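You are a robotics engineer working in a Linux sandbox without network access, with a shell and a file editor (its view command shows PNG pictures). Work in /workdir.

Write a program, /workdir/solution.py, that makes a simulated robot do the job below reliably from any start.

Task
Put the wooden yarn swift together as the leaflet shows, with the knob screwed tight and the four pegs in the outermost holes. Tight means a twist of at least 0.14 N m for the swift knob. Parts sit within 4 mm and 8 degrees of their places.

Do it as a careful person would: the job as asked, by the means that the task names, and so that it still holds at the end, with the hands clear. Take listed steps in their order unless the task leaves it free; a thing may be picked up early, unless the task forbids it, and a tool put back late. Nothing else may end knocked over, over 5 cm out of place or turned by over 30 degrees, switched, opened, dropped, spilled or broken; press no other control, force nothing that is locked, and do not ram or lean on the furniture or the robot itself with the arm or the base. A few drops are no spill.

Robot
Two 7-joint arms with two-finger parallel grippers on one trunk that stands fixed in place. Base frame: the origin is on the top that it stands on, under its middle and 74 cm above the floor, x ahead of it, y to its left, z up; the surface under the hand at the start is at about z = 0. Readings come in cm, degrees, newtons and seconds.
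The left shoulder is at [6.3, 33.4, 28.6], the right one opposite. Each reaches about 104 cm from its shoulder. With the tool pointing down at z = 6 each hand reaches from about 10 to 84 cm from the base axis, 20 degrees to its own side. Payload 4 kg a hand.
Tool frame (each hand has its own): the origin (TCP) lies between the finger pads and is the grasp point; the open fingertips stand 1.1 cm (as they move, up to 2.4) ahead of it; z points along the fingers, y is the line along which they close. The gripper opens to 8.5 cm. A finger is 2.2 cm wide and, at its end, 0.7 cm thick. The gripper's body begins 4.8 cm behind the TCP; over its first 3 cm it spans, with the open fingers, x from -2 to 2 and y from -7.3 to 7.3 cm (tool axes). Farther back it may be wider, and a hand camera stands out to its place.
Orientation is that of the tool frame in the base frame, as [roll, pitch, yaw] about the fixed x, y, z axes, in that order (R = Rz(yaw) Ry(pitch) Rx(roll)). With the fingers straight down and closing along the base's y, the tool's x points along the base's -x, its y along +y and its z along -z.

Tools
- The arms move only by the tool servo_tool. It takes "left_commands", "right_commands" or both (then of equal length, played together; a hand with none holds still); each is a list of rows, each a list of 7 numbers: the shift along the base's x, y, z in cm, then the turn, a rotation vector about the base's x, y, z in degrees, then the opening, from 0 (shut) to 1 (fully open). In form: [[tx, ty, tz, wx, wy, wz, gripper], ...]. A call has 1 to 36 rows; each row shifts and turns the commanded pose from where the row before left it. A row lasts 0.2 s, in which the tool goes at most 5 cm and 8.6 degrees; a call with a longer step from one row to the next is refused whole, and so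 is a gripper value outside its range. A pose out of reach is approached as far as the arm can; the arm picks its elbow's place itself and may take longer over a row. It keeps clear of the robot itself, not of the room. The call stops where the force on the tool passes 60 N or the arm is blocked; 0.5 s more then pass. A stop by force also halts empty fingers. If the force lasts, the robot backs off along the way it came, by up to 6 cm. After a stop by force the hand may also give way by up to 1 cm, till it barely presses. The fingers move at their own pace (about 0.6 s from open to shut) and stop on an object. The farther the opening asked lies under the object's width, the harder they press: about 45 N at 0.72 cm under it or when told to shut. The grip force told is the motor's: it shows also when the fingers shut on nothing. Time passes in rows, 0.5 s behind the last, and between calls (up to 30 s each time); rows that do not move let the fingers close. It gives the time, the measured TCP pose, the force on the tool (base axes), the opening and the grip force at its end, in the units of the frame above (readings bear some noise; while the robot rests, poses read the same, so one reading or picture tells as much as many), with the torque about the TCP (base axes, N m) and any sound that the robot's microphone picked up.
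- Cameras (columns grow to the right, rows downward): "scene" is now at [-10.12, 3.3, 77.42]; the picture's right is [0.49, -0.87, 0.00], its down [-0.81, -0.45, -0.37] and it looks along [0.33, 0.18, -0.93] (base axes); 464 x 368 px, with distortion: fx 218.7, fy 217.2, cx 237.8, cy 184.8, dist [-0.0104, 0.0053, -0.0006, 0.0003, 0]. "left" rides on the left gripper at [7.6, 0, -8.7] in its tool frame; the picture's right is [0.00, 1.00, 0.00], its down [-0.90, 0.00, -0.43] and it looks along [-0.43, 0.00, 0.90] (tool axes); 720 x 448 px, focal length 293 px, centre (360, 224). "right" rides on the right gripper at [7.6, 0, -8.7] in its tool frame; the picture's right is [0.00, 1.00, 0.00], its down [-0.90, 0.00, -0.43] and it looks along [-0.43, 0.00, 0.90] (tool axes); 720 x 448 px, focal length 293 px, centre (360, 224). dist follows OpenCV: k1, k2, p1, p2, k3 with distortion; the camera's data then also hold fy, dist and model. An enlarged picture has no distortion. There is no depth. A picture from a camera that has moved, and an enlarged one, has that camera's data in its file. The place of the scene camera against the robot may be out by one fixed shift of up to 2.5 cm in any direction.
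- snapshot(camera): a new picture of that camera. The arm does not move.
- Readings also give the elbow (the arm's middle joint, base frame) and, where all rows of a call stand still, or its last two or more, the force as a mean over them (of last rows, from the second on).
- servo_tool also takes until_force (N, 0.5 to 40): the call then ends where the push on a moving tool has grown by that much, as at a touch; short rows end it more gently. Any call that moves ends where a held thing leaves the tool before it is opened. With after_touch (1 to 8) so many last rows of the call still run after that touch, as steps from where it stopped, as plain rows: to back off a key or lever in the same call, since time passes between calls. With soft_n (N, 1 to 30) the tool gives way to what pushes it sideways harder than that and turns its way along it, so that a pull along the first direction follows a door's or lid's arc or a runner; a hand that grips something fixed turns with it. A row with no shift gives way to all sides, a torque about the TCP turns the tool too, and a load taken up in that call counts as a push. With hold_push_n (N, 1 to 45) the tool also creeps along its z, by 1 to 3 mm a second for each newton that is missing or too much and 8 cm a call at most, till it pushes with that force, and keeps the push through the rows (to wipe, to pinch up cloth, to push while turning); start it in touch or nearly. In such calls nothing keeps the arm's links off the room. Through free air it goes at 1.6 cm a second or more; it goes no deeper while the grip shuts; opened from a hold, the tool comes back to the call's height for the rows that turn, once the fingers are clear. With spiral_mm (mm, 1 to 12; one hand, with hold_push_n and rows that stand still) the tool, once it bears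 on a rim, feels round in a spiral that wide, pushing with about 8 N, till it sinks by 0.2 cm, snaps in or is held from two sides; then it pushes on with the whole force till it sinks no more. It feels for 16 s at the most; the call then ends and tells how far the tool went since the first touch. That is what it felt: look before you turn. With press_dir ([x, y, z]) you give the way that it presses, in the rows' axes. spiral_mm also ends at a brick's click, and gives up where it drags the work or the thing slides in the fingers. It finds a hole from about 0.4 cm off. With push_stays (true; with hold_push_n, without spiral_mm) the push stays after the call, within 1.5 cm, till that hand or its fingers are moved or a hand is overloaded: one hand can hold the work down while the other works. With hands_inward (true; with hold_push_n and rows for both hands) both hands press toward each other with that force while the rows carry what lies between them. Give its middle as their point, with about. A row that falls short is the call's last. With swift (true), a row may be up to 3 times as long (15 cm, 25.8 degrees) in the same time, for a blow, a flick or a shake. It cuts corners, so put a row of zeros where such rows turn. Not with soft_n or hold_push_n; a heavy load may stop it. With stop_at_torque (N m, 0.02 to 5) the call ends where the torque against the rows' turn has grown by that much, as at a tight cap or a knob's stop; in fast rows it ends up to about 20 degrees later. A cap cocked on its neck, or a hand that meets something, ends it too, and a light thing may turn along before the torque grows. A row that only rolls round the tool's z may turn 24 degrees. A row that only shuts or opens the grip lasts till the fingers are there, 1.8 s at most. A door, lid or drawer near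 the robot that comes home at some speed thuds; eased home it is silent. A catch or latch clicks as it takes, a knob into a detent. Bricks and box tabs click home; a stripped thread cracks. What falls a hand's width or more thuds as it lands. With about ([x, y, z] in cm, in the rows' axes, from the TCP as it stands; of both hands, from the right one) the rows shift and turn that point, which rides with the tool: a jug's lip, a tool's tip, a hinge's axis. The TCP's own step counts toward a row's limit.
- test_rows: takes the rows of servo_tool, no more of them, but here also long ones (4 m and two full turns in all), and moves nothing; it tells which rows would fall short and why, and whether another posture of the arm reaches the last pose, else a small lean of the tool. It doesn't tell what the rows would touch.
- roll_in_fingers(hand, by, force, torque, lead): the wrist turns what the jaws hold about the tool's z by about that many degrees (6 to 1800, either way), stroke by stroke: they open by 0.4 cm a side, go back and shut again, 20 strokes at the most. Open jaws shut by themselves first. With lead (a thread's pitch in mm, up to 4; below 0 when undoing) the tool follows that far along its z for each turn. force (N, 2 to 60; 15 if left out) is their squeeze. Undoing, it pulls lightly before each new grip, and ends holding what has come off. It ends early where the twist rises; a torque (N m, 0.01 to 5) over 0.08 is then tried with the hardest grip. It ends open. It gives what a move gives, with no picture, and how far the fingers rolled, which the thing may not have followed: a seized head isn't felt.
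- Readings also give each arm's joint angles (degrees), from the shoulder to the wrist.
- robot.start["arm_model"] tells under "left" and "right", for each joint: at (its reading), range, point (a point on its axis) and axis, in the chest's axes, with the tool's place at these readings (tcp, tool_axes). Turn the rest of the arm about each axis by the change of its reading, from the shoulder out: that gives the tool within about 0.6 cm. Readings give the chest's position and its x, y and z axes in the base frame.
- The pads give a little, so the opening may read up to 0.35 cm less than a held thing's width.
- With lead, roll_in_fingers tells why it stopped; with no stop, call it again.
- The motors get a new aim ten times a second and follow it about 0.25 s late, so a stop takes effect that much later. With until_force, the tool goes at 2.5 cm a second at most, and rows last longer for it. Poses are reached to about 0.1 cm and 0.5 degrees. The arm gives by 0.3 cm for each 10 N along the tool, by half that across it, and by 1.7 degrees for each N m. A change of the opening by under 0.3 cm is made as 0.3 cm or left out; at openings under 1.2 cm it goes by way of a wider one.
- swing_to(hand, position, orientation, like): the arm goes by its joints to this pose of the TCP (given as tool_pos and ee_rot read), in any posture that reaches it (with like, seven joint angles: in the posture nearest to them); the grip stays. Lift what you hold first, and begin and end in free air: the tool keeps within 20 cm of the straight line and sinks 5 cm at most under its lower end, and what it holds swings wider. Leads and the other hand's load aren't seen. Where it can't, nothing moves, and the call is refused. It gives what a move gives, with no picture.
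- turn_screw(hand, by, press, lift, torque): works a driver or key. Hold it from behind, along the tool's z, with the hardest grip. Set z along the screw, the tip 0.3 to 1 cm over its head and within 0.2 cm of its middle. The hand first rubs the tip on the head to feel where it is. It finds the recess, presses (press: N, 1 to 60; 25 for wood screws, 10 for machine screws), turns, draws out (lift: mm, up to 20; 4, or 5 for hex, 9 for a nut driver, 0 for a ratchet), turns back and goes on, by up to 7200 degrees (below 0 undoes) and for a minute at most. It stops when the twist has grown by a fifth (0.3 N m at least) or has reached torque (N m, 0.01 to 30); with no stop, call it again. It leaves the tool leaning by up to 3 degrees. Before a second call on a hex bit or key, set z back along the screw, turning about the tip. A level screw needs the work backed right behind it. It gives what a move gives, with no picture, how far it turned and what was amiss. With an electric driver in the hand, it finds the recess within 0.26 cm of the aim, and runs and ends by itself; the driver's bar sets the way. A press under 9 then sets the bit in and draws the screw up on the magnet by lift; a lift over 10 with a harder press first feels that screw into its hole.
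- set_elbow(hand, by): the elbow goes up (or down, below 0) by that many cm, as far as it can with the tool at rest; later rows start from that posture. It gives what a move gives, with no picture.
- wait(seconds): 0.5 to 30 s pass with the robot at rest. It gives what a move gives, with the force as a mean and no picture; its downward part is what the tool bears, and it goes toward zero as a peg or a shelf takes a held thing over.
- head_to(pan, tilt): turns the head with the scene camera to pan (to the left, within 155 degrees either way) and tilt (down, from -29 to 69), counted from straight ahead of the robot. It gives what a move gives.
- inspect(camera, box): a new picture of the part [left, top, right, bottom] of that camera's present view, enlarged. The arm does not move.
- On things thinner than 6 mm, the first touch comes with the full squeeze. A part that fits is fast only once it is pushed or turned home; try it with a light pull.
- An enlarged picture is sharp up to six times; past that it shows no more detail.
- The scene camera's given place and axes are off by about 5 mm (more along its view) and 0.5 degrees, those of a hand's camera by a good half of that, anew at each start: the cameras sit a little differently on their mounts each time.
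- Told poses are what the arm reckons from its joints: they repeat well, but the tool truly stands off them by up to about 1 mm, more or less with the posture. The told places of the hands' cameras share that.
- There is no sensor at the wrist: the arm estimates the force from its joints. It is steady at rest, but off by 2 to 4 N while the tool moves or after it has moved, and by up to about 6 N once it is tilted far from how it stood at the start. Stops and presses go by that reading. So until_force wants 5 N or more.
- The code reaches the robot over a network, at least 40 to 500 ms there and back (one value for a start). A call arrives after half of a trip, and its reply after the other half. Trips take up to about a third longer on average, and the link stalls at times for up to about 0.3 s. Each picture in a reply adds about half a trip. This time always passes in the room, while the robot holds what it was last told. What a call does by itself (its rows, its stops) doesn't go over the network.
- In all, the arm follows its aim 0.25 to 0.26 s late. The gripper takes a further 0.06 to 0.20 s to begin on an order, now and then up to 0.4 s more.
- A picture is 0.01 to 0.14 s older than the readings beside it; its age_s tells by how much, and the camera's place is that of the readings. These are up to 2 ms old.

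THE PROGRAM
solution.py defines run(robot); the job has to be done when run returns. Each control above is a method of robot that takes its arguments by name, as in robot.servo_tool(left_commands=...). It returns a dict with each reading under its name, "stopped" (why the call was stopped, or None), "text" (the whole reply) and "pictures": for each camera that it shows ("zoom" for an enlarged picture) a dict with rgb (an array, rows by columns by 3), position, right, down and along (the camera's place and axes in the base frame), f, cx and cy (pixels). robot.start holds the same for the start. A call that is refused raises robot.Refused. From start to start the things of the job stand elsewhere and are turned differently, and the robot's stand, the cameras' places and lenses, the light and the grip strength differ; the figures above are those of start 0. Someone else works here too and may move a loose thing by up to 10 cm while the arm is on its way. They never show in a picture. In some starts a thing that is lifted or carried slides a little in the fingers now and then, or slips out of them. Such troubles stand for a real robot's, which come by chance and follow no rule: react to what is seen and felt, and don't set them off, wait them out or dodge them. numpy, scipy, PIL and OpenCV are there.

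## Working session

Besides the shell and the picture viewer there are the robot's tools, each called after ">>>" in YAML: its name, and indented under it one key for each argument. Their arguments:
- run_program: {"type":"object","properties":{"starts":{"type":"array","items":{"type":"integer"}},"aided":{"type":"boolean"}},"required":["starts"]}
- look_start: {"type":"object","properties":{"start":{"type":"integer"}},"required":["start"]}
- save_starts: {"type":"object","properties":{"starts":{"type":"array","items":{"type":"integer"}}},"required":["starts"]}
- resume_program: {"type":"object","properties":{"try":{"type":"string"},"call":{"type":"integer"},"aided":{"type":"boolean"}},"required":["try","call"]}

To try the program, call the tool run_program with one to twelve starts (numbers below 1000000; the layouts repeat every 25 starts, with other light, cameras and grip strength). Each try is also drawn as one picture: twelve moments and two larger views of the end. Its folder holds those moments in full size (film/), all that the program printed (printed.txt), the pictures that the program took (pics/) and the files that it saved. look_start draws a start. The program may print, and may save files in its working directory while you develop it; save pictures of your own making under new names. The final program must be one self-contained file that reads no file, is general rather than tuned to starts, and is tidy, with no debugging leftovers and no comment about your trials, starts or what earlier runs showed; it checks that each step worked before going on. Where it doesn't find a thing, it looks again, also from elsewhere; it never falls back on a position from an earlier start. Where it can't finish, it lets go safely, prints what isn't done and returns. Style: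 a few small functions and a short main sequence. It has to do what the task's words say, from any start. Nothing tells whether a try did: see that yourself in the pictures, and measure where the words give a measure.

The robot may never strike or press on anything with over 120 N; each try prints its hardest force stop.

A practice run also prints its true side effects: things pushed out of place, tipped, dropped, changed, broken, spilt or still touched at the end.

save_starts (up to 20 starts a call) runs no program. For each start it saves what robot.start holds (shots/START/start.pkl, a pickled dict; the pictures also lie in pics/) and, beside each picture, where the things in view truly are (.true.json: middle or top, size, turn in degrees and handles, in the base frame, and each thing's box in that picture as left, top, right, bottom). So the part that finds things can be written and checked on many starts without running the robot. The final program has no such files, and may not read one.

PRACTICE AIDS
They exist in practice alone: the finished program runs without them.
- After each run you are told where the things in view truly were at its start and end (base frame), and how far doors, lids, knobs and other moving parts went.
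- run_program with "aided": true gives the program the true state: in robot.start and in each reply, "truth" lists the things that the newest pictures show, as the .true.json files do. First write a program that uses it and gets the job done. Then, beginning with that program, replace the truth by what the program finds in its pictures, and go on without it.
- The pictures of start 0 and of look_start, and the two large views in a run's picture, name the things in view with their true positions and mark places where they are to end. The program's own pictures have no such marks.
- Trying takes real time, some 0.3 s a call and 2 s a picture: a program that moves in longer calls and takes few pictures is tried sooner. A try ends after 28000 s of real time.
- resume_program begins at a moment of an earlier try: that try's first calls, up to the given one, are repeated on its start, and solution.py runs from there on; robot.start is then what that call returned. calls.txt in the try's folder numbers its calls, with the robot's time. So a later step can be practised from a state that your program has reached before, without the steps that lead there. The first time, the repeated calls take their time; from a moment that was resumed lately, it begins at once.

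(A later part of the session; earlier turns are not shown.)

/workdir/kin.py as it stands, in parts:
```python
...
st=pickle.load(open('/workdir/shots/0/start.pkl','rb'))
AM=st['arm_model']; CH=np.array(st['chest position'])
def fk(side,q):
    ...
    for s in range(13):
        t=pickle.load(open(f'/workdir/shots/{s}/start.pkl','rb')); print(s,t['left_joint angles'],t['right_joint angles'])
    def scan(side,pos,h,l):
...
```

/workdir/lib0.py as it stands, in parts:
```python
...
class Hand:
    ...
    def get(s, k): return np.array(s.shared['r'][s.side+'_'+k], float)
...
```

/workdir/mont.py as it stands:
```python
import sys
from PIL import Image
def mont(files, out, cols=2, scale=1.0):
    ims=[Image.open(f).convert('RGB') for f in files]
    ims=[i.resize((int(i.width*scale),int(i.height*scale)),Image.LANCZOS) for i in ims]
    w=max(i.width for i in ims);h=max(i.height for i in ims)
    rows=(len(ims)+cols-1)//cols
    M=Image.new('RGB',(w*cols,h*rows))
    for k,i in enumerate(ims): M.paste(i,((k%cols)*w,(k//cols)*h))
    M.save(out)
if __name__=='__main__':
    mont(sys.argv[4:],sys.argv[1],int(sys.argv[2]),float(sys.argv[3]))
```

```bash
cd /workdir
mkdir -p src; cat > src/a_base.py <<'EOF'
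"""Puts the tabletop yarn swift together.  Lengths are in cm, angles in degrees, all in the base frame."""
import heapq
from dataclasses import dataclass

import cv2
import numpy as np
from scipy.ndimage import map_coordinates
from scipy.optimize import least_squares
from scipy.spatial.transform import Rotation

UP = np.array([0., 0., 1.])


class Trouble(Exception):
    """A step did not go as it should."""


def toward(heading):
    return np.array([np.cos(np.radians(heading)), np.sin(np.radians(heading)), 0.])


def bearing(vector):
    return np.degrees(np.arctan2(vector[1], vector[0]))


def wrap(angle, period=360):
    return (angle + period / 2) % period - period / 2


def at_height(point, z):
    return np.array([point[0], point[1], z], float)


def turn(rotvec):
    return Rotation.from_rotvec(rotvec, degrees=True).as_matrix()


def attitude(heading, lean):
    """The tool pointing down, its wrist leaning toward the heading and its camera on the far side."""
    return turn([0, 0, heading]) @ turn([0, lean, 0]) @ np.diag([-1., 1., -1.])

EOF
cat > src/b_view.py <<'EOF'

# ---------------------------------------------------------------- pictures

class View:
    """A hand camera's picture; `mount` corrects the told place (shift) and axes (rotation vector)."""

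    def __init__(self, picture, mount):
        self.picture = picture
        self.lab = cv2.cvtColor(np.asarray(picture['rgb'], np.float32) / 255, cv2.COLOR_RGB2Lab)
        self.f, self.middle = picture['f'], np.array([picture['cx'], picture['cy']])
        self.remount(mount)

    def remount(self, mount):
        told = np.column_stack([self.picture[k] for k in ('right', 'down', 'along')])
        told = Rotation.from_matrix(told).as_matrix()
        self.eye = np.array(self.picture['position']) + told @ mount[:3]
        self.axes = told @ turn(mount[3:])

    def pixel(self, points):
        d = (np.asarray(points, float) - self.eye) @ self.axes
        return self.middle + self.f * d[..., :2] / np.maximum(d[..., 2:], 1e-3)

    def on_level(self, pixels, z):
        xy = (np.asarray(pixels, float) - self.middle) / self.f
        ray = np.concatenate([xy, np.ones_like(xy[..., :1])], -1) @ self.axes.T
        return self.eye + ray * (z - self.eye[2]) / ray[..., 2:]

    def colours(self, points):
        """Lab colours at a 2-D array of points; NaN outside the picture."""
        px = self.pixel(points).astype(np.float32)
        return cv2.remap(self.lab, px[..., 0], px[..., 1], cv2.INTER_LINEAR, borderValue=(np.nan,) * 3)


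def grid(centre, half, step):
    """A level square of points round the centre, indexed [x, y]."""
    ticks = np.arange(-round(half / step), round(half / step) + 1) * step
    x, y = np.meshgrid(ticks, ticks, indexing='ij')
    return np.asarray(centre, float) + np.stack([x, y, 0 * x], -1)


def is_mat(lab):
    return lab[..., 1] < -4


def mat_matches(first, second, step=.08, patch=18, reach=12):
    """Pairs of pixels in two views that show the same spot of the mat."""
    points = grid(at_height((first.eye + second.eye) / 2, 0), 26, step)
    flats = [view.colours(points) for view in (first, second)]
    clear = cv2.morphologyEx(np.uint8(is_mat(flats[0]) & is_mat(flats[1])), cv2.MORPH_CLOSE, np.ones((5, 5)))
    clear = cv2.erode(clear, np.ones((2 * (patch + reach) + 1,) * 2), borderValue=0)
    a, b = (np.nan_to_num(flat[..., 0]) for flat in flats)
    a, b = (cv2.GaussianBlur(m, None, 1.) - cv2.GaussianBlur(m, None, 5.) for m in (a, b))
    pairs = []
    for i, j in np.argwhere(clear[::25, ::25]) * 25:
        wide = patch + reach
        score = cv2.matchTemplate(b[i - wide:i + wide + 1, j - wide:j + wide + 1],
                                  a[i - patch:i + patch + 1, j - patch:j + patch + 1], cv2.TM_CCOEFF_NORMED)
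        u, v = np.unravel_index(score.argmax(), score.shape)
        if score[u, v] > .6 and 0 < u < 2 * reach and 0 < v < 2 * reach:
            shift = [u - reach + summit(*score[u - 1:u + 2, v]), v - reach + summit(*score[u, v - 1:v + 2]), 0]
            pairs.append([first.pixel(points[i, j]), second.pixel(points[i, j] + step * np.array(shift))])
    return np.reshape(pairs, (-1, 2, 2))


def summit(before, peak, after):
    """Where a parabola through three evenly spaced values peaks, counted from the middle one."""
    return (after - before) / (2 * (2 * peak - before - after) + 1e-9)


def calibrate(views):
    """The mount correction that makes the mat's pattern agree between the views."""
    matches = [(a, b, mat_matches(a, b)) for i, a in enumerate(views) for b in views[:i]]
    if sum(len(pairs) for _, _, pairs in matches) < 40:
        raise Trouble('too little of the mat is in view to check the camera')

    def misfit(mount):
        for view in views:
            view.remount(mount)
        gaps = [(a.on_level(p[:, 0], 0) - b.on_level(p[:, 1], 0))[:, :2].ravel() for a, b, p in matches]
        return np.concatenate(gaps + [.1 * mount])

    fit = least_squares(misfit, np.zeros(6), loss='soft_l1', f_scale=.05)
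    misfit(fit.x)
    calibrate.debug = (np.median(np.abs(fit.fun)), [len(p) for _, _, p in matches])
    return fit.x

EOF
cat > dev.py <<'EOF'
import pickle, glob, numpy as np, cv2, json, sys
src=''.join(open(f).read() for f in sorted(glob.glob('/workdir/src/*.py')))
exec(src)
np.set_printoptions(precision=2,suppress=True,linewidth=200)
def survey(n): return pickle.load(open(f'/workdir/runs/009_start{n}/survey.pkl','rb'))
def rgb(lab): return np.uint8(np.clip(cv2.cvtColor(np.nan_to_num(lab).astype(np.float32),cv2.COLOR_Lab2RGB)*255,0,255))
def save(name,im): cv2.imwrite('/workdir/pics/'+name,im[...,::-1] if im.ndim==3 else im)
def loadpic(path):
    d=json.load(open(path.replace('.png','.json'))); d['rgb']=cv2.imread(path)[...,::-1].copy(); return d
EOF
cat > t1.py <<'EOF'
from dev import *
import time
for n in range(25,33):
    d=survey(n)
    for side in ('left','right'):
        V=[View(d[side,i][0],np.zeros(6)) for i in range(4)]
        t=time.time(); m=calibrate(V); print(n,side,m,calibrate.debug,round(time.time()-t,1))
EOF
python3 t1.py; cat runs/009_start25/pics/008_left.json
```

```text
25 left [ 0.23 -0.61  0.02 -0.56 -0.43  0.45] (np.float64(0.024780545408910726), [118, 130, 149, 100, 94, 133]) 0.5
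25 right [ 0.17  0.01  0.29 -0.05  0.06  0.1 ] (np.float64(0.014382537329653777), [124, 110, 156, 110, 117, 105]) 0.5
26 left [0.37 0.02 0.02 0.29 0.35 0.25] (np.float64(0.007628832484909864), [116, 128, 130, 94, 93, 106]) 0.5
26 right [-0.18  0.01  0.7   0.41  0.21 -0.17] (np.float64(0.015604987957073435), [98, 98, 136, 82, 91, 89]) 0.4
27 left [-0.05  0.01  0.16  0.05  0.18  0.11] (np.float64(0.008753612479914352), [120, 134, 149, 87, 94, 113]) 0.4
27 right [ 0.08 -0.07  0.52 -0.18  0.23  0.13] (np.float64(0.013702890273602941), [147, 128, 180, 127, 134, 120]) 0.5
28 left [ 0.27  0.05  0.52  0.07  0.17 -0.17] (np.float64(0.006852556734159521), [125, 136, 162, 92, 106, 124]) 0.5
28 right [ 0.13 -0.02 -0.18 -0.15  0.12  0.21] (np.float64(0.006798139090276933), [128, 113, 163, 97, 109, 109]) 0.4
29 left [ 0.04 -0.06  0.1  -0.12  0.06  0.2 ] (np.float64(0.008501237735170974), [118, 137, 148, 92, 100, 113]) 0.4
29 right [ 0.27  0.07 -0.08  0.1  -0.07 -0.02] (np.float64(0.014591161878023229), [90, 89, 133, 79, 83, 83]) 0.4
30 left [ 0.31  0.32 -0.1  -0.38 -0.02 -0.06] (np.float64(0.012963496322361934), [110, 125, 100, 87, 80, 100]) 0.4
30 right [-0.18  0.09  0.2  -0.01  0.16  0.19] (np.float64(0.00939674770797172), [109, 115, 153, 97, 106, 95]) 0.4
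31 left [ 0.16 -0.18  0.28 -0.09 -0.05  0.18] (np.float64(0.009107694614568729), [117, 135, 147, 80, 92, 116]) 0.4
31 right [ 0.21  0.11 -0.16  0.15 -0.12 -0.14] (np.float64(0.00997894603894589), [120, 112, 173, 103, 121, 116]) 0.5
32 left [-0.12  0.07  0.17  0.18  0.21 -0.18] (np.float64(0.008112549044374973), [104, 105, 130, 80, 92, 97]) 0.4
32 right [-0.07  0.12  0.41  0.1   0.12 -0.11] (np.float64(0.009139009235081347), [94, 100, 124, 101, 97, 98]) 0.4
{"position": [22.37, 48.66, 36.92], "right": [-0.3427, 0.9395, -0.0001], "down": [0.9377, 0.3421, 0.0602], "along": [0.0566, 0.0206, -0.9982], "f": 292.7, "cx": 360.0, "cy": 224.0, "age_s": 0.112}
```

```bash
cd /workdir; ls runs/008_start12/pics/*.png | xargs -n1 basename | tr '\n' ' '; python3 mont.py pics/m.png 3 .6 $(ls runs/008_start12/pics/*zoom.png | head -15)
```

```text
000_left.png 000_right.png 000_scene.png 008_left.png 014_left.png 021_left.png 024_zoom.png 026_left.png 030_left.png 041_right.png 046_zoom.png 048_right.png 052_right.png 062_right.png 066_zoom.png 069_right.png 072_right.png 081_left.png 092_left.png 094_zoom.png 097_left.png 100_left.png 109_left.png 116_left.png 118_zoom.png 120_left.png 123_left.png 127_scene.png 
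```

View /workdir/pics/m.png

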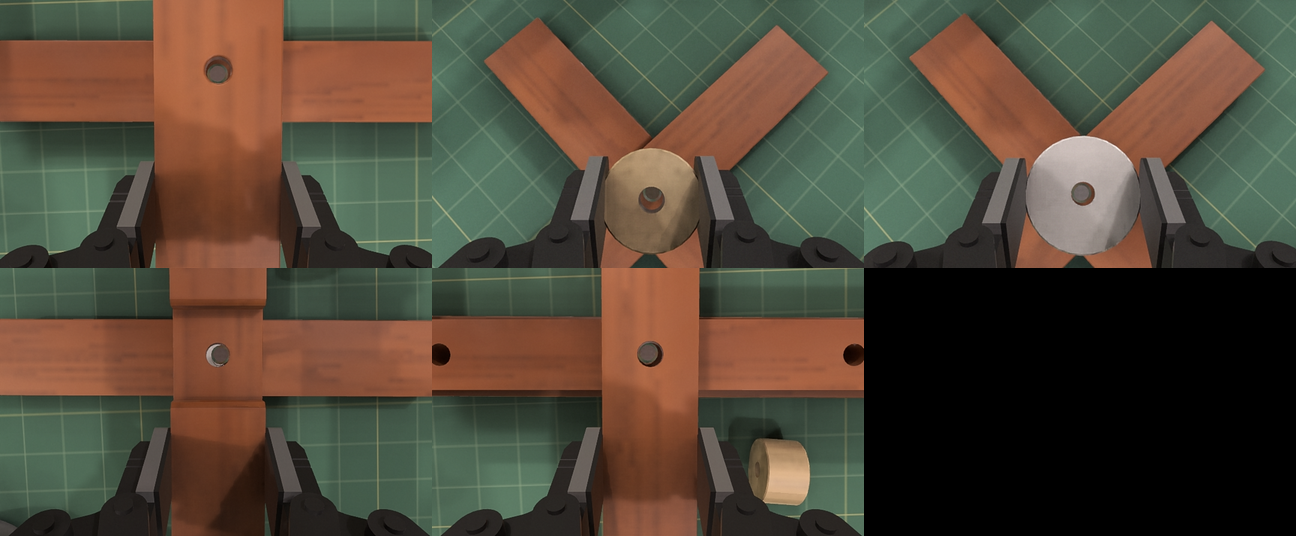

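```bash
cd /workdir; cat > t2.py <<'EOF'
from dev import *
def feat(pic,P,v):
    px=v.pixel(P); im=pic['rgb'].astype(float)
    c=np.median([im[int(round(y)),int(round(x))] for x,y in px if 0<x<719 and 0<y<447],0)+4
    return '%5.2f %5.2f %4.0f'%(np.log(c[0]/c[1]),np.log(c[1]/c[2]),c.mean())
def ring(c,r,z): return [at_height(np.array(c)+r*toward(a),z) for a in range(0,360,20)]
print('mat | paper | rack | collar | washer | knob | peg | foot')
for n in range(25,33):
    d=survey(n); T=d['truth0']
    if not T: continue
    V=[View(d['right',i][0],np.zeros(6)) for i in range(4)]; m=calibrate(V)
    v=V[0]; o=[feat(v.picture,ring([30,-5,0],3,0),v)]
    o.append(feat(V[1].picture,ring(np.array(T['yarn swift leaflet'][0]['centre'])-[7,8,0],2,8),V[1]))
    o.append(feat(v.picture,ring(T['peg rack board'][0]['centre'],1,2.1),v))
    for k,r in (('wooden collar',1.1),('nylon washer',1.3),('swift knob',1),('yarn peg',.3)):
        t=T[k][0]; o.append(feat(v.picture,ring(t['centre'],r,t['foot_top_z'][1]),v))
    t=T['swift foot'][0]; o.append(feat(V[2].picture,ring(np.array(t['centre'])+7*toward(t['yaw']),1,2.2),V[2]))
    print(n,' | '.join(o))
for s in range(13):
    st=pickle.load(open(f'shots/{s}/start.pkl','rb')); T={}
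    for f in glob.glob(f'shots/{s}/pics/*.true.json'):
        j=json.load(open(f)); j=j if isinstance(j,list) else j.get('things',j)
        for t in j: T[(t['name'],tuple(t['centre']))]=t
    rack=[t for t in T.values() if t['name']=='peg rack board']
    o=''
    if rack:
        R=turn([0,0,-rack[0]['yaw']-90])
        o=[(t['name'][-4:],*np.round((R@(np.array(t['centre'])-rack[0]['centre']))[:2],1).tolist()) for t in sorted(T.values(),key=lambda t:t['name']) if t['name'] in('wooden collar','nylon washer','swift knob','yarn peg')]
    print(s,np.round(np.array(st['arm_model']['left']['point'][1])+st['chest position'],1),rack[0]['yaw'] if rack else '',str(o).replace(' ',''))
EOF
python3 t2.py
```

```text
mat | paper | rack | collar | washer | knob | peg | foot
25 -0.33  0.11  112 |  0.05  0.01  163 |  0.15  0.20  162 |  0.15  0.16  184 |  0.03 -0.03  230 |  0.05 -0.08   65 |  0.15  0.18  187 |  0.48  0.27  108
27 -0.37  0.07   98 |  0.02 -0.05  166 |  0.14  0.17  138 |  0.12  0.12  164 |  0.01 -0.08  209 |  0.01 -0.12   58 |  0.12  0.14  169 |  0.46  0.20  104
28 -0.20  0.18  141 |  0.13  0.09  197 |  0.25  0.28  181 |  0.11  0.21  226 |  0.02  0.02  254 |  0.17  0.01   91 |  0.11  0.22  225 |  0.52  0.35  130
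29 -0.26  0.20  110 |  0.09  0.06  150 |  0.21  0.27  155 |  0.20  0.22  188 |  0.07  0.01  238 |  0.10 -0.02   69 |  0.18  0.23  191 |  0.50  0.33  117
30 -0.27  0.21  113 |  0.09  0.07  188 |  0.22  0.29  154 |  0.22  0.23  195 |  0.07  0.03  244 |  0.11  0.01   72 |  0.20  0.25  196 |  0.53  0.32  114
31 -0.32  0.16  111 |  0.06  0.06  165 |  0.15  0.26  158 |  0.17  0.21  180 |  0.03  0.01  226 |  0.07 -0.05   68 |  0.15  0.22  187 |  0.49  0.32  120
32 -0.33  0.19  130 |  0.14  0.13  148 |  0.15  0.26  171 |  0.10  0.23  194 | -0.02  0.00  233 |  0.05 -0.01   73 |  0.08  0.22  207 |  0.44  0.34  139
0 [ 6.3 33.4 28.6] -91.0 [('sher',-7.5,-4.0),('knob',-2.0,3.5),('llar',-8.5,4.1),('peg',4.0,4.0),('peg',9.5,4.0),('peg',4.0,-4.0),('peg',9.5,-4.0)]
1 [ 5.5 33.2 28.6]  
2 [ 5.6 33.4 28.6] -87.0 [('sher',-7.5,-3.9),('knob',-1.9,3.5),('llar',-8.5,4.1),('peg',4.0,4.0),('peg',9.5,3.9),('peg',4.0,-4.0),('peg',9.5,-4.1)]
3 [ 5.6 33.4 28.6] -86.0 [('sher',-7.5,-4.1),('knob',-2.1,3.5),('llar',-8.5,3.9),('peg',4.0,4.0),('peg',9.5,4.0),('peg',4.0,-4.0),('peg',9.5,-4.0)]
4 [ 6.2 33.5 28.6] -87.0 [('sher',-7.5,-4.0),('knob',-2.0,3.5),('llar',-8.5,4.0),('peg',4.0,4.0),('peg',9.5,4.0),('peg',4.0,-4.0),('peg',9.5,-4.0)]
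5 [ 5.6 33.4 28.6] -82.0 [('sher',-7.4,-4.0),('knob',-1.9,3.5),('llar',-8.4,3.9),('peg',4.0,4.1),('peg',9.6,4.1),('peg',4.1,-4.0),('peg',9.5,-4.0)]
6 [ 6.3 33.4 28.6] -95.0 [('sher',-7.5,-4.0),('knob',-2.0,3.5),('llar',-8.6,4.0),('peg',4.0,4.1),('peg',9.5,4.0),('peg',4.0,-4.0),('peg',9.5,-3.9)]
7 [ 6.3 33.4 28.6] -94.0 [('sher',-7.5,-4.0),('knob',-2.0,3.5),('llar',-8.5,4.0),('peg',4.0,4.0),('peg',9.4,4.0),('peg',4.0,-4.0),('peg',9.5,-3.9)]
8 [ 5.8 33.5 28.6] -80.0 [('sher',-7.5,-4.1),('knob',-2.0,3.5),('llar',-8.5,3.9),('peg',4.0,4.0),('peg',9.4,3.9),('peg',4.0,-4.0),('peg',9.4,-4.0)]
9 [ 5.7 33.4 28.6] -95.0 [('sher',-7.5,-4.1),('knob',-2.0,3.4),('llar',-8.5,4.0),('peg',4.1,4.0),('peg',9.5,3.9),('peg',4.1,-4.1),('peg',9.5,-4.0)]
10 [ 6.2 33.5 28.6] -91.0 [('sher',-7.5,-3.9),('knob',-2.0,3.6),('llar',-8.5,4.1),('peg',4.0,4.1),('peg',9.5,4.1),('peg',4.0,-3.9),('peg',9.5,-3.9)]
11 [ 5.7 33.4 28.6] -85.0 [('sher',-7.6,-4.1),('knob',-2.0,3.5),('llar',-8.6,4.0),('peg',4.0,4.0),('peg',9.5,4.0),('peg',4.0,-4.0),('peg',9.5,-3.9)]
12 [ 6.1 33.5 28.6] -103.0 [('sher',-7.5,-4.0),('knob',-2.0,3.5),('llar',-8.5,4.0),('peg',4.0,4.0),('peg',9.4,4.0),('peg',4.0,-4.0),('peg',9.4,-4.0)]
```

```bash
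cd /workdir; cat >> src/a_base.py <<'EOF'

@dataclass
class Pose:
    at: np.ndarray
    axes: np.ndarray

    def place(self, points):
        return self.at + np.asarray(points, float) @ self.axes.T

    def local(self, points):
        return (np.asarray(points, float) - self.at) @ self.axes

    def __matmul__(self, other):
        return Pose(self.place(other.at), self.axes @ other.axes)

    def inverse(self):
        return Pose(self.local(np.zeros(3)), self.axes.T)

    def shifted(self, by):
        return Pose(self.at + by, self.axes)

    @property
    def yaw(self):
        return bearing(self.axes[:, 0])

    @property
    def tilt(self):
        return np.degrees(np.arccos(np.clip(self.axes[2, 2], -1, 1)))


def level(at, yaw=0.):
    return Pose(np.array(at, float), turn([0, 0, yaw]))

EOF
python3 - <<'EOF'
s=open('/workdir/src/b_view.py').read()
s=s.replace('''    """A hand camera's picture; `mount` corrects the told place (shift) and axes (rotation vector)."""

    def __init__(self, picture, mount):
        self.picture = picture
        self.lab = cv2.cvtColor(np.asarray(picture['rgb'], np.float32) / 255, cv2.COLOR_RGB2Lab)
''','''    """A hand camera's picture; `mount` corrects the told place and axes, `gain` the colours."""

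    def __init__(self, picture, mount, gain):
        self.picture = picture
        self.rgb = np.float32((np.asarray(picture['rgb']) + 4.) * gain)
''')
s=s.replace('''"""Lab colours at a 2-D array''','''"""The colours at a 2-D array''')
s=s.replace('''        px = self.pixel(points).astype(np.float32)
        return cv2.remap(self.lab, px[..., 0], px[..., 1], cv2.INTER_LINEAR, borderValue=(np.nan,) * 3)
''','''        return self.sample(self.pixel(points))

    def sample(self, pixels):
        return cv2.remap(self.rgb, np.float32(pixels), None, cv2.INTER_LINEAR, borderValue=(np.nan,) * 3)
''')
s=s.replace('''def is_mat(lab):
    return lab[..., 1] < -4
''','''MAT_RGB = np.array([.8, 1.15, .97])
CONTRAST = np.float32([[1 / 3, 1 / 3, 1 / 3], [1.2, -1.2, 0], [0, .7, -.7]])


def looks(rgb, colour):
    """Where balanced colours (the mat's brightness is 1) are of the named kind."""
    red, yellow = np.log(rgb[..., 0] / rgb[..., 1]), np.log(rgb[..., 1] / rgb[..., 2])
    light, grey = rgb.mean(-1), (np.abs(red) < .16) & (yellow < .12)
    return {'green': red < -.12,
            'red': red > .28,
            'tan': (red > -.05) & (red < .28) & (yellow > .12) & (yellow < .55) & (light > .6),
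            'white': grey & (light > 1.02),
            'black': grey & (light < .85)}[colour]


def balance(pictures):
    """The gain that gives the green mat its known colour."""
    rgb = np.concatenate([np.asarray(p['rgb'])[::4, ::4].reshape(-1, 3) + 4. for p in pictures])
    return MAT_RGB / np.median(rgb[looks(rgb, 'green')], 0)
''')
s=s.replace("is_mat(flats[0]) & is_mat(flats[1])","looks(flats[0], 'green') & looks(flats[1], 'green')")
open('/workdir/src/b_view.py','w').write(s)
EOF
cat > src/c_shapes.py <<'EOF'

# ---------------------------------------------------------------- the parts' shapes

def line(start, end, spacing=.4):
    """Points along a straight edge, each followed by the edge's direction."""
    start, end = np.array(start, float), np.array(end, float)
    length = np.linalg.norm(end - start)
    points = np.linspace(start, end, max(3, int(length / spacing)))
    return np.hstack([points, np.tile((end - start) / length, (len(points), 1))])


def arc(radius, z, x=0., middle=0., spread=180.):
    count = max(4, int(spread / 180 * (20 + 16 * radius)))
    a = np.radians(middle + spread * ((2 * np.arange(count) + 1) / count - 1))
    return np.column_stack([x + radius * np.cos(a), radius * np.sin(a), z + 0 * a, -np.sin(a), np.cos(a), 0 * a])


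@dataclass
class Bar:
    """A notched bar along x; the origin is the middle of its underside."""
    name: str
    length: float
    width: float
    height: float
    bores: tuple
    notch_up: bool
    colour = 'red'

    def edges(self, eye):
        a, b, notch = self.length / 2, self.width / 2, self.width / 2 + .5
        found = []
        for side in (-1, 1):
            z = 0 if side * eye[1] > b else self.height
            found += [line([end * notch, side * b, z], [end * (a - .2), side * b, z]) for end in (-1, 1)]
            z = 0 if side * eye[0] > a else self.height
            found.append(line([side * a, .2 - b, z], [side * a, b - .2, z], .15))
        for x, radius in self.bores:
            found.append(arc(radius, self.height / 2 if self.notch_up and x == 0 else self.height, x))
        return np.vstack(found)

    def skin(self):
        return np.vstack([line([.4 - self.length / 2, y, self.height], [self.length / 2 - .4, y, self.height])[:, :3]
                          for y in (.7 - self.width / 2, self.width / 2 - .7)])


@dataclass
class Round:
    """A turned part about z, with a bore through it or a thinner tenon under it; the origin is at its bottom."""
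    name: str
    width: float
    height: float
    colour: str
    bore: float = 0.
    tenon: float = 0.

    def edges(self, eye):
        radius, low, high = self.width / 2, self.tenon, self.height
        facing, away = bearing(eye), np.hypot(*eye[:2])
        spread = np.degrees(np.arccos(radius / away)) if away > radius else 0
        found = []
        for z, open_to_view in ((high, eye[2] > high), (low, eye[2] < low)):
            if open_to_view:
                found += [arc(radius, z)] + ([arc(self.bore, z)] if self.bore else [])
            elif spread > 30:
                found.append(arc(radius, z, middle=facing, spread=spread))
        if spread > 50 and high - low > 1:
            rims = [radius * toward(facing + side * spread) for side in (-1, 1)]
            found += [line(rim + (low + .2) * UP, rim + (high - .2) * UP, .25) for rim in rims]
        return np.vstack(found)

    def skin(self):
        return arc((self.width / 2 + self.bore) / 2, self.height)[:, :3]


PEG_REACH = 18.
ARM_BORES = ((0, .45),) + tuple((side * x, .52) for side in (-1, 1) for x in (10., 14., PEG_REACH))
FOOT = Bar('swift foot', 26., 4.4, 2.2, (), True)
CROSS_FOOT = Bar('cross foot', 26., 4.4, 2.2, ((0, .44),), False)
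LOWER_ARM = Bar('lower arm', 40., 3.4, 1.8, ARM_BORES, True)
UPPER_ARM = Bar('upper arm', 40., 3.4, 1.8, ARM_BORES, False)
COLLAR = Round('collar', 3.6, 2.2, 'tan', bore=.475)
WASHER = Round('washer', 4.4, .5, 'white', bore=.475)
KNOB = Round('knob', 3.1, 1.8, 'black', bore=.44)
PEG = Round('peg', 1.6, 10.1, 'tan', tenon=1.6)


# ---------------------------------------------------------------- finding and measuring

def edge_field(flat):
    """How clearly and which way each spot of a top view is an edge, as a complex number with the angle doubled."""
    channels = cv2.GaussianBlur(flat, None, .8) @ CONTRAST.T
    gx, gy = np.gradient(channels, axis=(0, 1))
    field = ((gx + 1j * gy) ** 2).sum(-1) / ((gx ** 2 + gy ** 2).sum(-1) + .012 ** 2)
    return np.nan_to_num(field)


def stamp(image, points, weights, step):
    """The weighted mean of the image over a pattern of points, for each place of the pattern."""
    cells = np.rint(points[:, :2] / step).astype(int)
    half = np.abs(cells).max(0)
    kernel = np.zeros(2 * half + 1, np.float32)
    np.add.at(kernel, tuple((cells + half).T), weights / len(points))
    return cv2.filter2D(np.float32(image), -1, kernel, borderType=cv2.BORDER_CONSTANT)


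def search(part, views, centre, half, stances, count=1):
    """The best places, as (score, pose), where the part's outline and colour show in the views.

    The stances are the heights and attitudes to try, given as poses over the base frame's origin.
    """
    step = .2 if isinstance(part, Bar) else .1
    fields, best, which = {}, -1., 0
    for index, stance in enumerate(stances):
        edges = part.edges(stance.local(stance.place(part.height / 2 * UP) + 40 * UP))
        points, along = stance.place(edges[:, :3]), edges[:, 3:] @ stance.axes.T
        z = round(np.median(points[:, 2]), 1)
        if z not in fields:
            flats = [view.colours(grid(at_height(centre, z), half, step)) for view in views]
            seen = np.maximum(sum(np.isfinite(flat[..., 0]) for flat in flats), min(2, len(views)))
            fields[z] = (sum(map(edge_field, flats)) / seen, sum(looks(flat, part.colour) for flat in flats) / seen)
        field, coloured = fields[z]
        across = -np.exp(2j * np.arctan2(along[:, 1], along[:, 0]))
        score = stamp(field.real, points, across.real, step) + stamp(field.imag, points, across.imag, step)
        score *= stamp(coloured, stance.place(part.skin()), 1., step)
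        which, best = np.where(score > best, index, which), np.maximum(score, best)
    spots, found = grid(at_height(centre, 0), half, step), []
    for _ in range(count):
        cell = np.unravel_index(best.argmax(), best.shape)
        pose = stances[which[cell]].shifted(spots[cell])
        found.append((best[cell], pose))
        near = np.abs(pose.local(spots))[..., :2] < [getattr(part, 'length', 2 * part.width) / 2, part.width]
        best[near.all(-1)] = -1
    return found


def trace(view, edges, pose, reach):
    """For each edge point, the strongest edge across it in the picture: (point, pixel, normal, cm per pixel)."""
    points = pose.place(edges[:, :3])
    pixels = view.pixel(points)
    tangent = view.pixel(pose.place(edges[:, :3] + .01 * edges[:, 3:])) - pixels
    normal = tangent[:, ::-1] * [1, -1] / (np.linalg.norm(tangent, axis=1, keepdims=True) + 1e-9)
    scale = (points - view.eye) @ view.axes[:, 2] / view.f
    stride = np.maximum(reach / scale, 1.5) / 8
    probes = pixels[:, None] + (stride[:, None] * np.arange(-10, 11))[..., None] * normal[:, None]
    profile = sum(view.sample(probes + k * normal[:, None, ::-1] * [1, -1]) for k in (-1, 0, 1)) / 3 @ CONTRAST.T
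    strength = np.linalg.norm(profile[:, 4:] - profile[:, :-4], axis=-1)
    inside = np.isfinite(strength).all(1) & (scale > 0)
    strength = np.nan_to_num(strength)
    peak = strength.argmax(1)
    rows, mid = np.arange(len(peak)), np.clip(peak, 1, 15)
    offset = stride * (mid - 8 + summit(*(strength[rows, mid + k] for k in (-1, 0, 1))))
    good = inside & (peak == mid) & (strength[rows, mid] > .025)
    return [m[good] for m in (edges[:, :3], pixels + offset[:, None] * normal, normal, scale)], inside.sum()


def measure(part, views, guess, slack, reaches=(.4, .25, .12, .08)):
    """Fits the part's edges to the views; returns its pose and the share of the edges in view that agree.

    The slack tells how far the pose may be from the guess: three shifts and three turns, in the part's own axes.
    """
    slack = np.array(slack, float)

    def moved(by):
        by = by * slack
        pivot = part.height * UP
        return guess @ Pose(by[:3] + pivot - turn(by[3:]) @ pivot, turn(by[3:]))

    def misses(by):
        pose = moved(by)
        return np.concatenate([((view.pixel(pose.place(points)) - pixels) * normal).sum(1) * scale
                               for view, ((points, pixels, normal, scale), _) in zip(views, traces)])

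    by = np.zeros(6)
    for reach in reaches:
        pose = moved(by)
        traces = [trace(view, part.edges(pose.local(view.eye)), pose, reach) for view in views]
        by = least_squares(lambda b: np.append(misses(b), .05 * b), by, loss='cauchy', f_scale=reach / 4).x
    return moved(by), np.sum(np.abs(misses(by)) < .06) / max(1, sum(total for _, total in traces))

EOF
cat >> dev.py <<'EOF'
def calviews(pics):
    g=balance(pics); V=[View(p,np.zeros(6),g) for p in pics]; m=calibrate(V); return V,m,g
def show(v): return np.uint8(np.clip(np.nan_to_num(v)*115,0,255))
def draw(view,items,k=1):
    im=cv2.resize(show(view.rgb),None,fx=k,fy=k,interpolation=cv2.INTER_CUBIC)
    for part,pose in items:
        e=part.edges(pose.local(view.eye))
        for p in view.pixel(pose.place(e[:,:3])):
            if abs(p).max()<3000: cv2.circle(im,tuple(np.int32(np.rint(((p+.5)*k-.5)*16))),10,(0,255,255),-1,cv2.LINE_AA,4)
    return im
EOF
cat > t3.py <<'EOF'
from dev import *
import time
def err(p,ts):
    t=min(ts,key=lambda t:np.linalg.norm(p.at[:2]-t['centre'][:2])); return np.array([*(p.at[:2]-t['centre'][:2]),p.at[2]-t['foot_top_z'][0]]), round(wrap(p.yaw-t['yaw'],180),1)
for n in (25,27,28,29,30,31,32):
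    d=survey(n); T=d['truth0']
    V,m,g=calviews([d['left',i][0] for i in range(4)]); items=[]
    t0=time.time()
    for part,name,c,h,vs,z,k in ((FOOT,'swift foot',[18,15],26,[V[2]],0,2),(CROSS_FOOT,'cross foot',[20,50],28,[V[0]],.8,2),(UPPER_ARM,'swift arm',[20,50],28,[V[0]],.8,3)):
        for sc,p in search(part,vs,c,h,[level([0,0,z],a) for a in range(-90,90,2)],k):
            q,share=measure(part,vs,p,[1,1,.01,.1,.1,3]); items.append((part,q))
            print(n,part.name,round(sc,2),round(share,2),*err(q,T[name]))
    print(time.time()-t0)
    if n==25: save('m.png',draw(V[0],items,2))
EOF
python3 t3.py 2>&1 | head -70
```

```text
<string>:272: RuntimeWarning: invalid value encountered in divide
25 swift foot 0.92 0.97 [-0.04 -0.14  0.16] -0.2
25 swift foot 0.23 0.34 [-1.26 14.37 -0.73] -1.8
25 cross foot 0.91 0.6 [ 0.03 -0.04  0.14] -0.5
25 cross foot 0.58 0.24 [ 8.32 13.19  0.  ] -2.8
25 upper arm 0.87 0.61 [ 0.05 -0.04  0.4 ] -0.1
25 upper arm 0.78 0.69 [0.06 0.02 0.17] -0.3
25 upper arm 0.19 0.28 [ 3.93 -8.22 -0.14] -1.1
2.7095818519592285
27 swift foot 0.95 0.98 [-0.02  0.04 -0.09] -0.1
27 swift foot 0.2 0.55 [-2.08 15.21  0.07] 0.4
27 cross foot 0.93 0.85 [ 0.03  0.05 -0.1 ] 0.0
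27 cross foot 0.58 0.37 [ 1.02 13.06 -0.  ] 0.1
27 upper arm 0.93 0.8 [ 0.08  0.02 -0.  ] -0.0
27 upper arm 0.89 0.88 [ 0.02  0.04 -0.02] 0.0
27 upper arm 0.19 0.38 [-0.05 -7.92 -0.19] 0.1
2.7016093730926514
28 swift foot 0.92 0.95 [-0.07  0.01 -0.1 ] -0.6
28 swift foot 0.23 0.38 [ 0.4  14.85 -0.  ] 0.8
28 cross foot 0.68 0.88 [ 0.1   0.04 -0.06] -0.4
28 cross foot 0.54 0.22 [-2.38 13.24 -0.  ] -2.0
28 upper arm 0.69 0.8 [ 0.08  0.02 -0.02] -0.4
28 upper arm 0.63 0.89 [ 0.11  0.02 -0.02] -0.4
28 upper arm 0.14 0.3 [ 8.47 -6.47 -0.21] -0.8
2.6802897453308105
29 swift foot 0.93 0.99 [ 0.01 -0.06 -0.  ] -0.3
29 swift foot 0.26 0.36 [-1.22 13.11  0.  ] -5.7
29 cross foot 0.92 0.64 [ 0.02 -0.07 -0.08] 0.2
29 cross foot 0.55 0.34 [-1.11 13.04  0.01] 1.9
29 upper arm 0.82 0.53 [-0.01  0.02  0.07] 0.1
29 upper arm 0.7 0.58 [ 0.14  0.06 -0.05] 0.0
29 upper arm 0.18 0.29 [ 7.97 -7.02  0.16] -0.4
2.6743617057800293
30 swift foot 0.93 1.0 [ 0.01 -0.12 -0.  ] 0.1
30 swift foot 0.24 0.54 [-4.51 14.58 -0.  ] 0.0
30 cross foot 0.92 0.83 [-0.02 -0.11 -0.07] -0.3
30 cross foot 0.59 0.19 [ 0.72 13.35  0.  ] -2.5
30 upper arm 0.91 0.66 [-0.06 -0.01  0.02] -0.4
30 upper arm 0.78 0.87 [-0.01 -0.11 -0.  ] -0.3
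30 upper arm 0.17 0.31 [ 0.48 -8.09 -0.28] -0.2
2.765566825866699
31 swift foot 0.94 0.86 [-0.04  0.   -0.07] 0.3
31 swift foot 0.24 0.52 [  0.09 -14.32   0.01] 1.6
31 cross foot 0.94 0.76 [-0.09 -0.08 -0.1 ] 0.4
31 cross foot 0.57 0.22 [-1.35 13.43 -0.  ] 2.0
31 upper arm 0.89 0.7 [-0.09  0.04 -0.03] 0.5
31 upper arm 0.8 0.82 [-0.07  0.05 -0.07] 0.4
31 upper arm 0.21 0.29 [ 7.76 -6.96 -0.03] -0.0
2.7022056579589844
32 swift foot 0.94 0.9 [-0.11  0.01 -0.04] -0.4
32 swift foot 0.25 0.26 [-2.66 12.45  0.01] 1.1
32 cross foot 0.93 0.81 [-0.02 -0.35 -0.1 ] 0.3
32 cross foot 0.55 0.35 [ 0.26 13.32 -0.  ] 0.4
32 upper arm 0.82 0.46 [-0.09  0.27  0.07] 0.4
32 upper arm 0.81 0.67 [ 0.09 -0.    0.12] 0.4
32 upper arm 0.18 0.1 [ 6.4  -7.86  0.  ] -3.0
2.717970848083496
```

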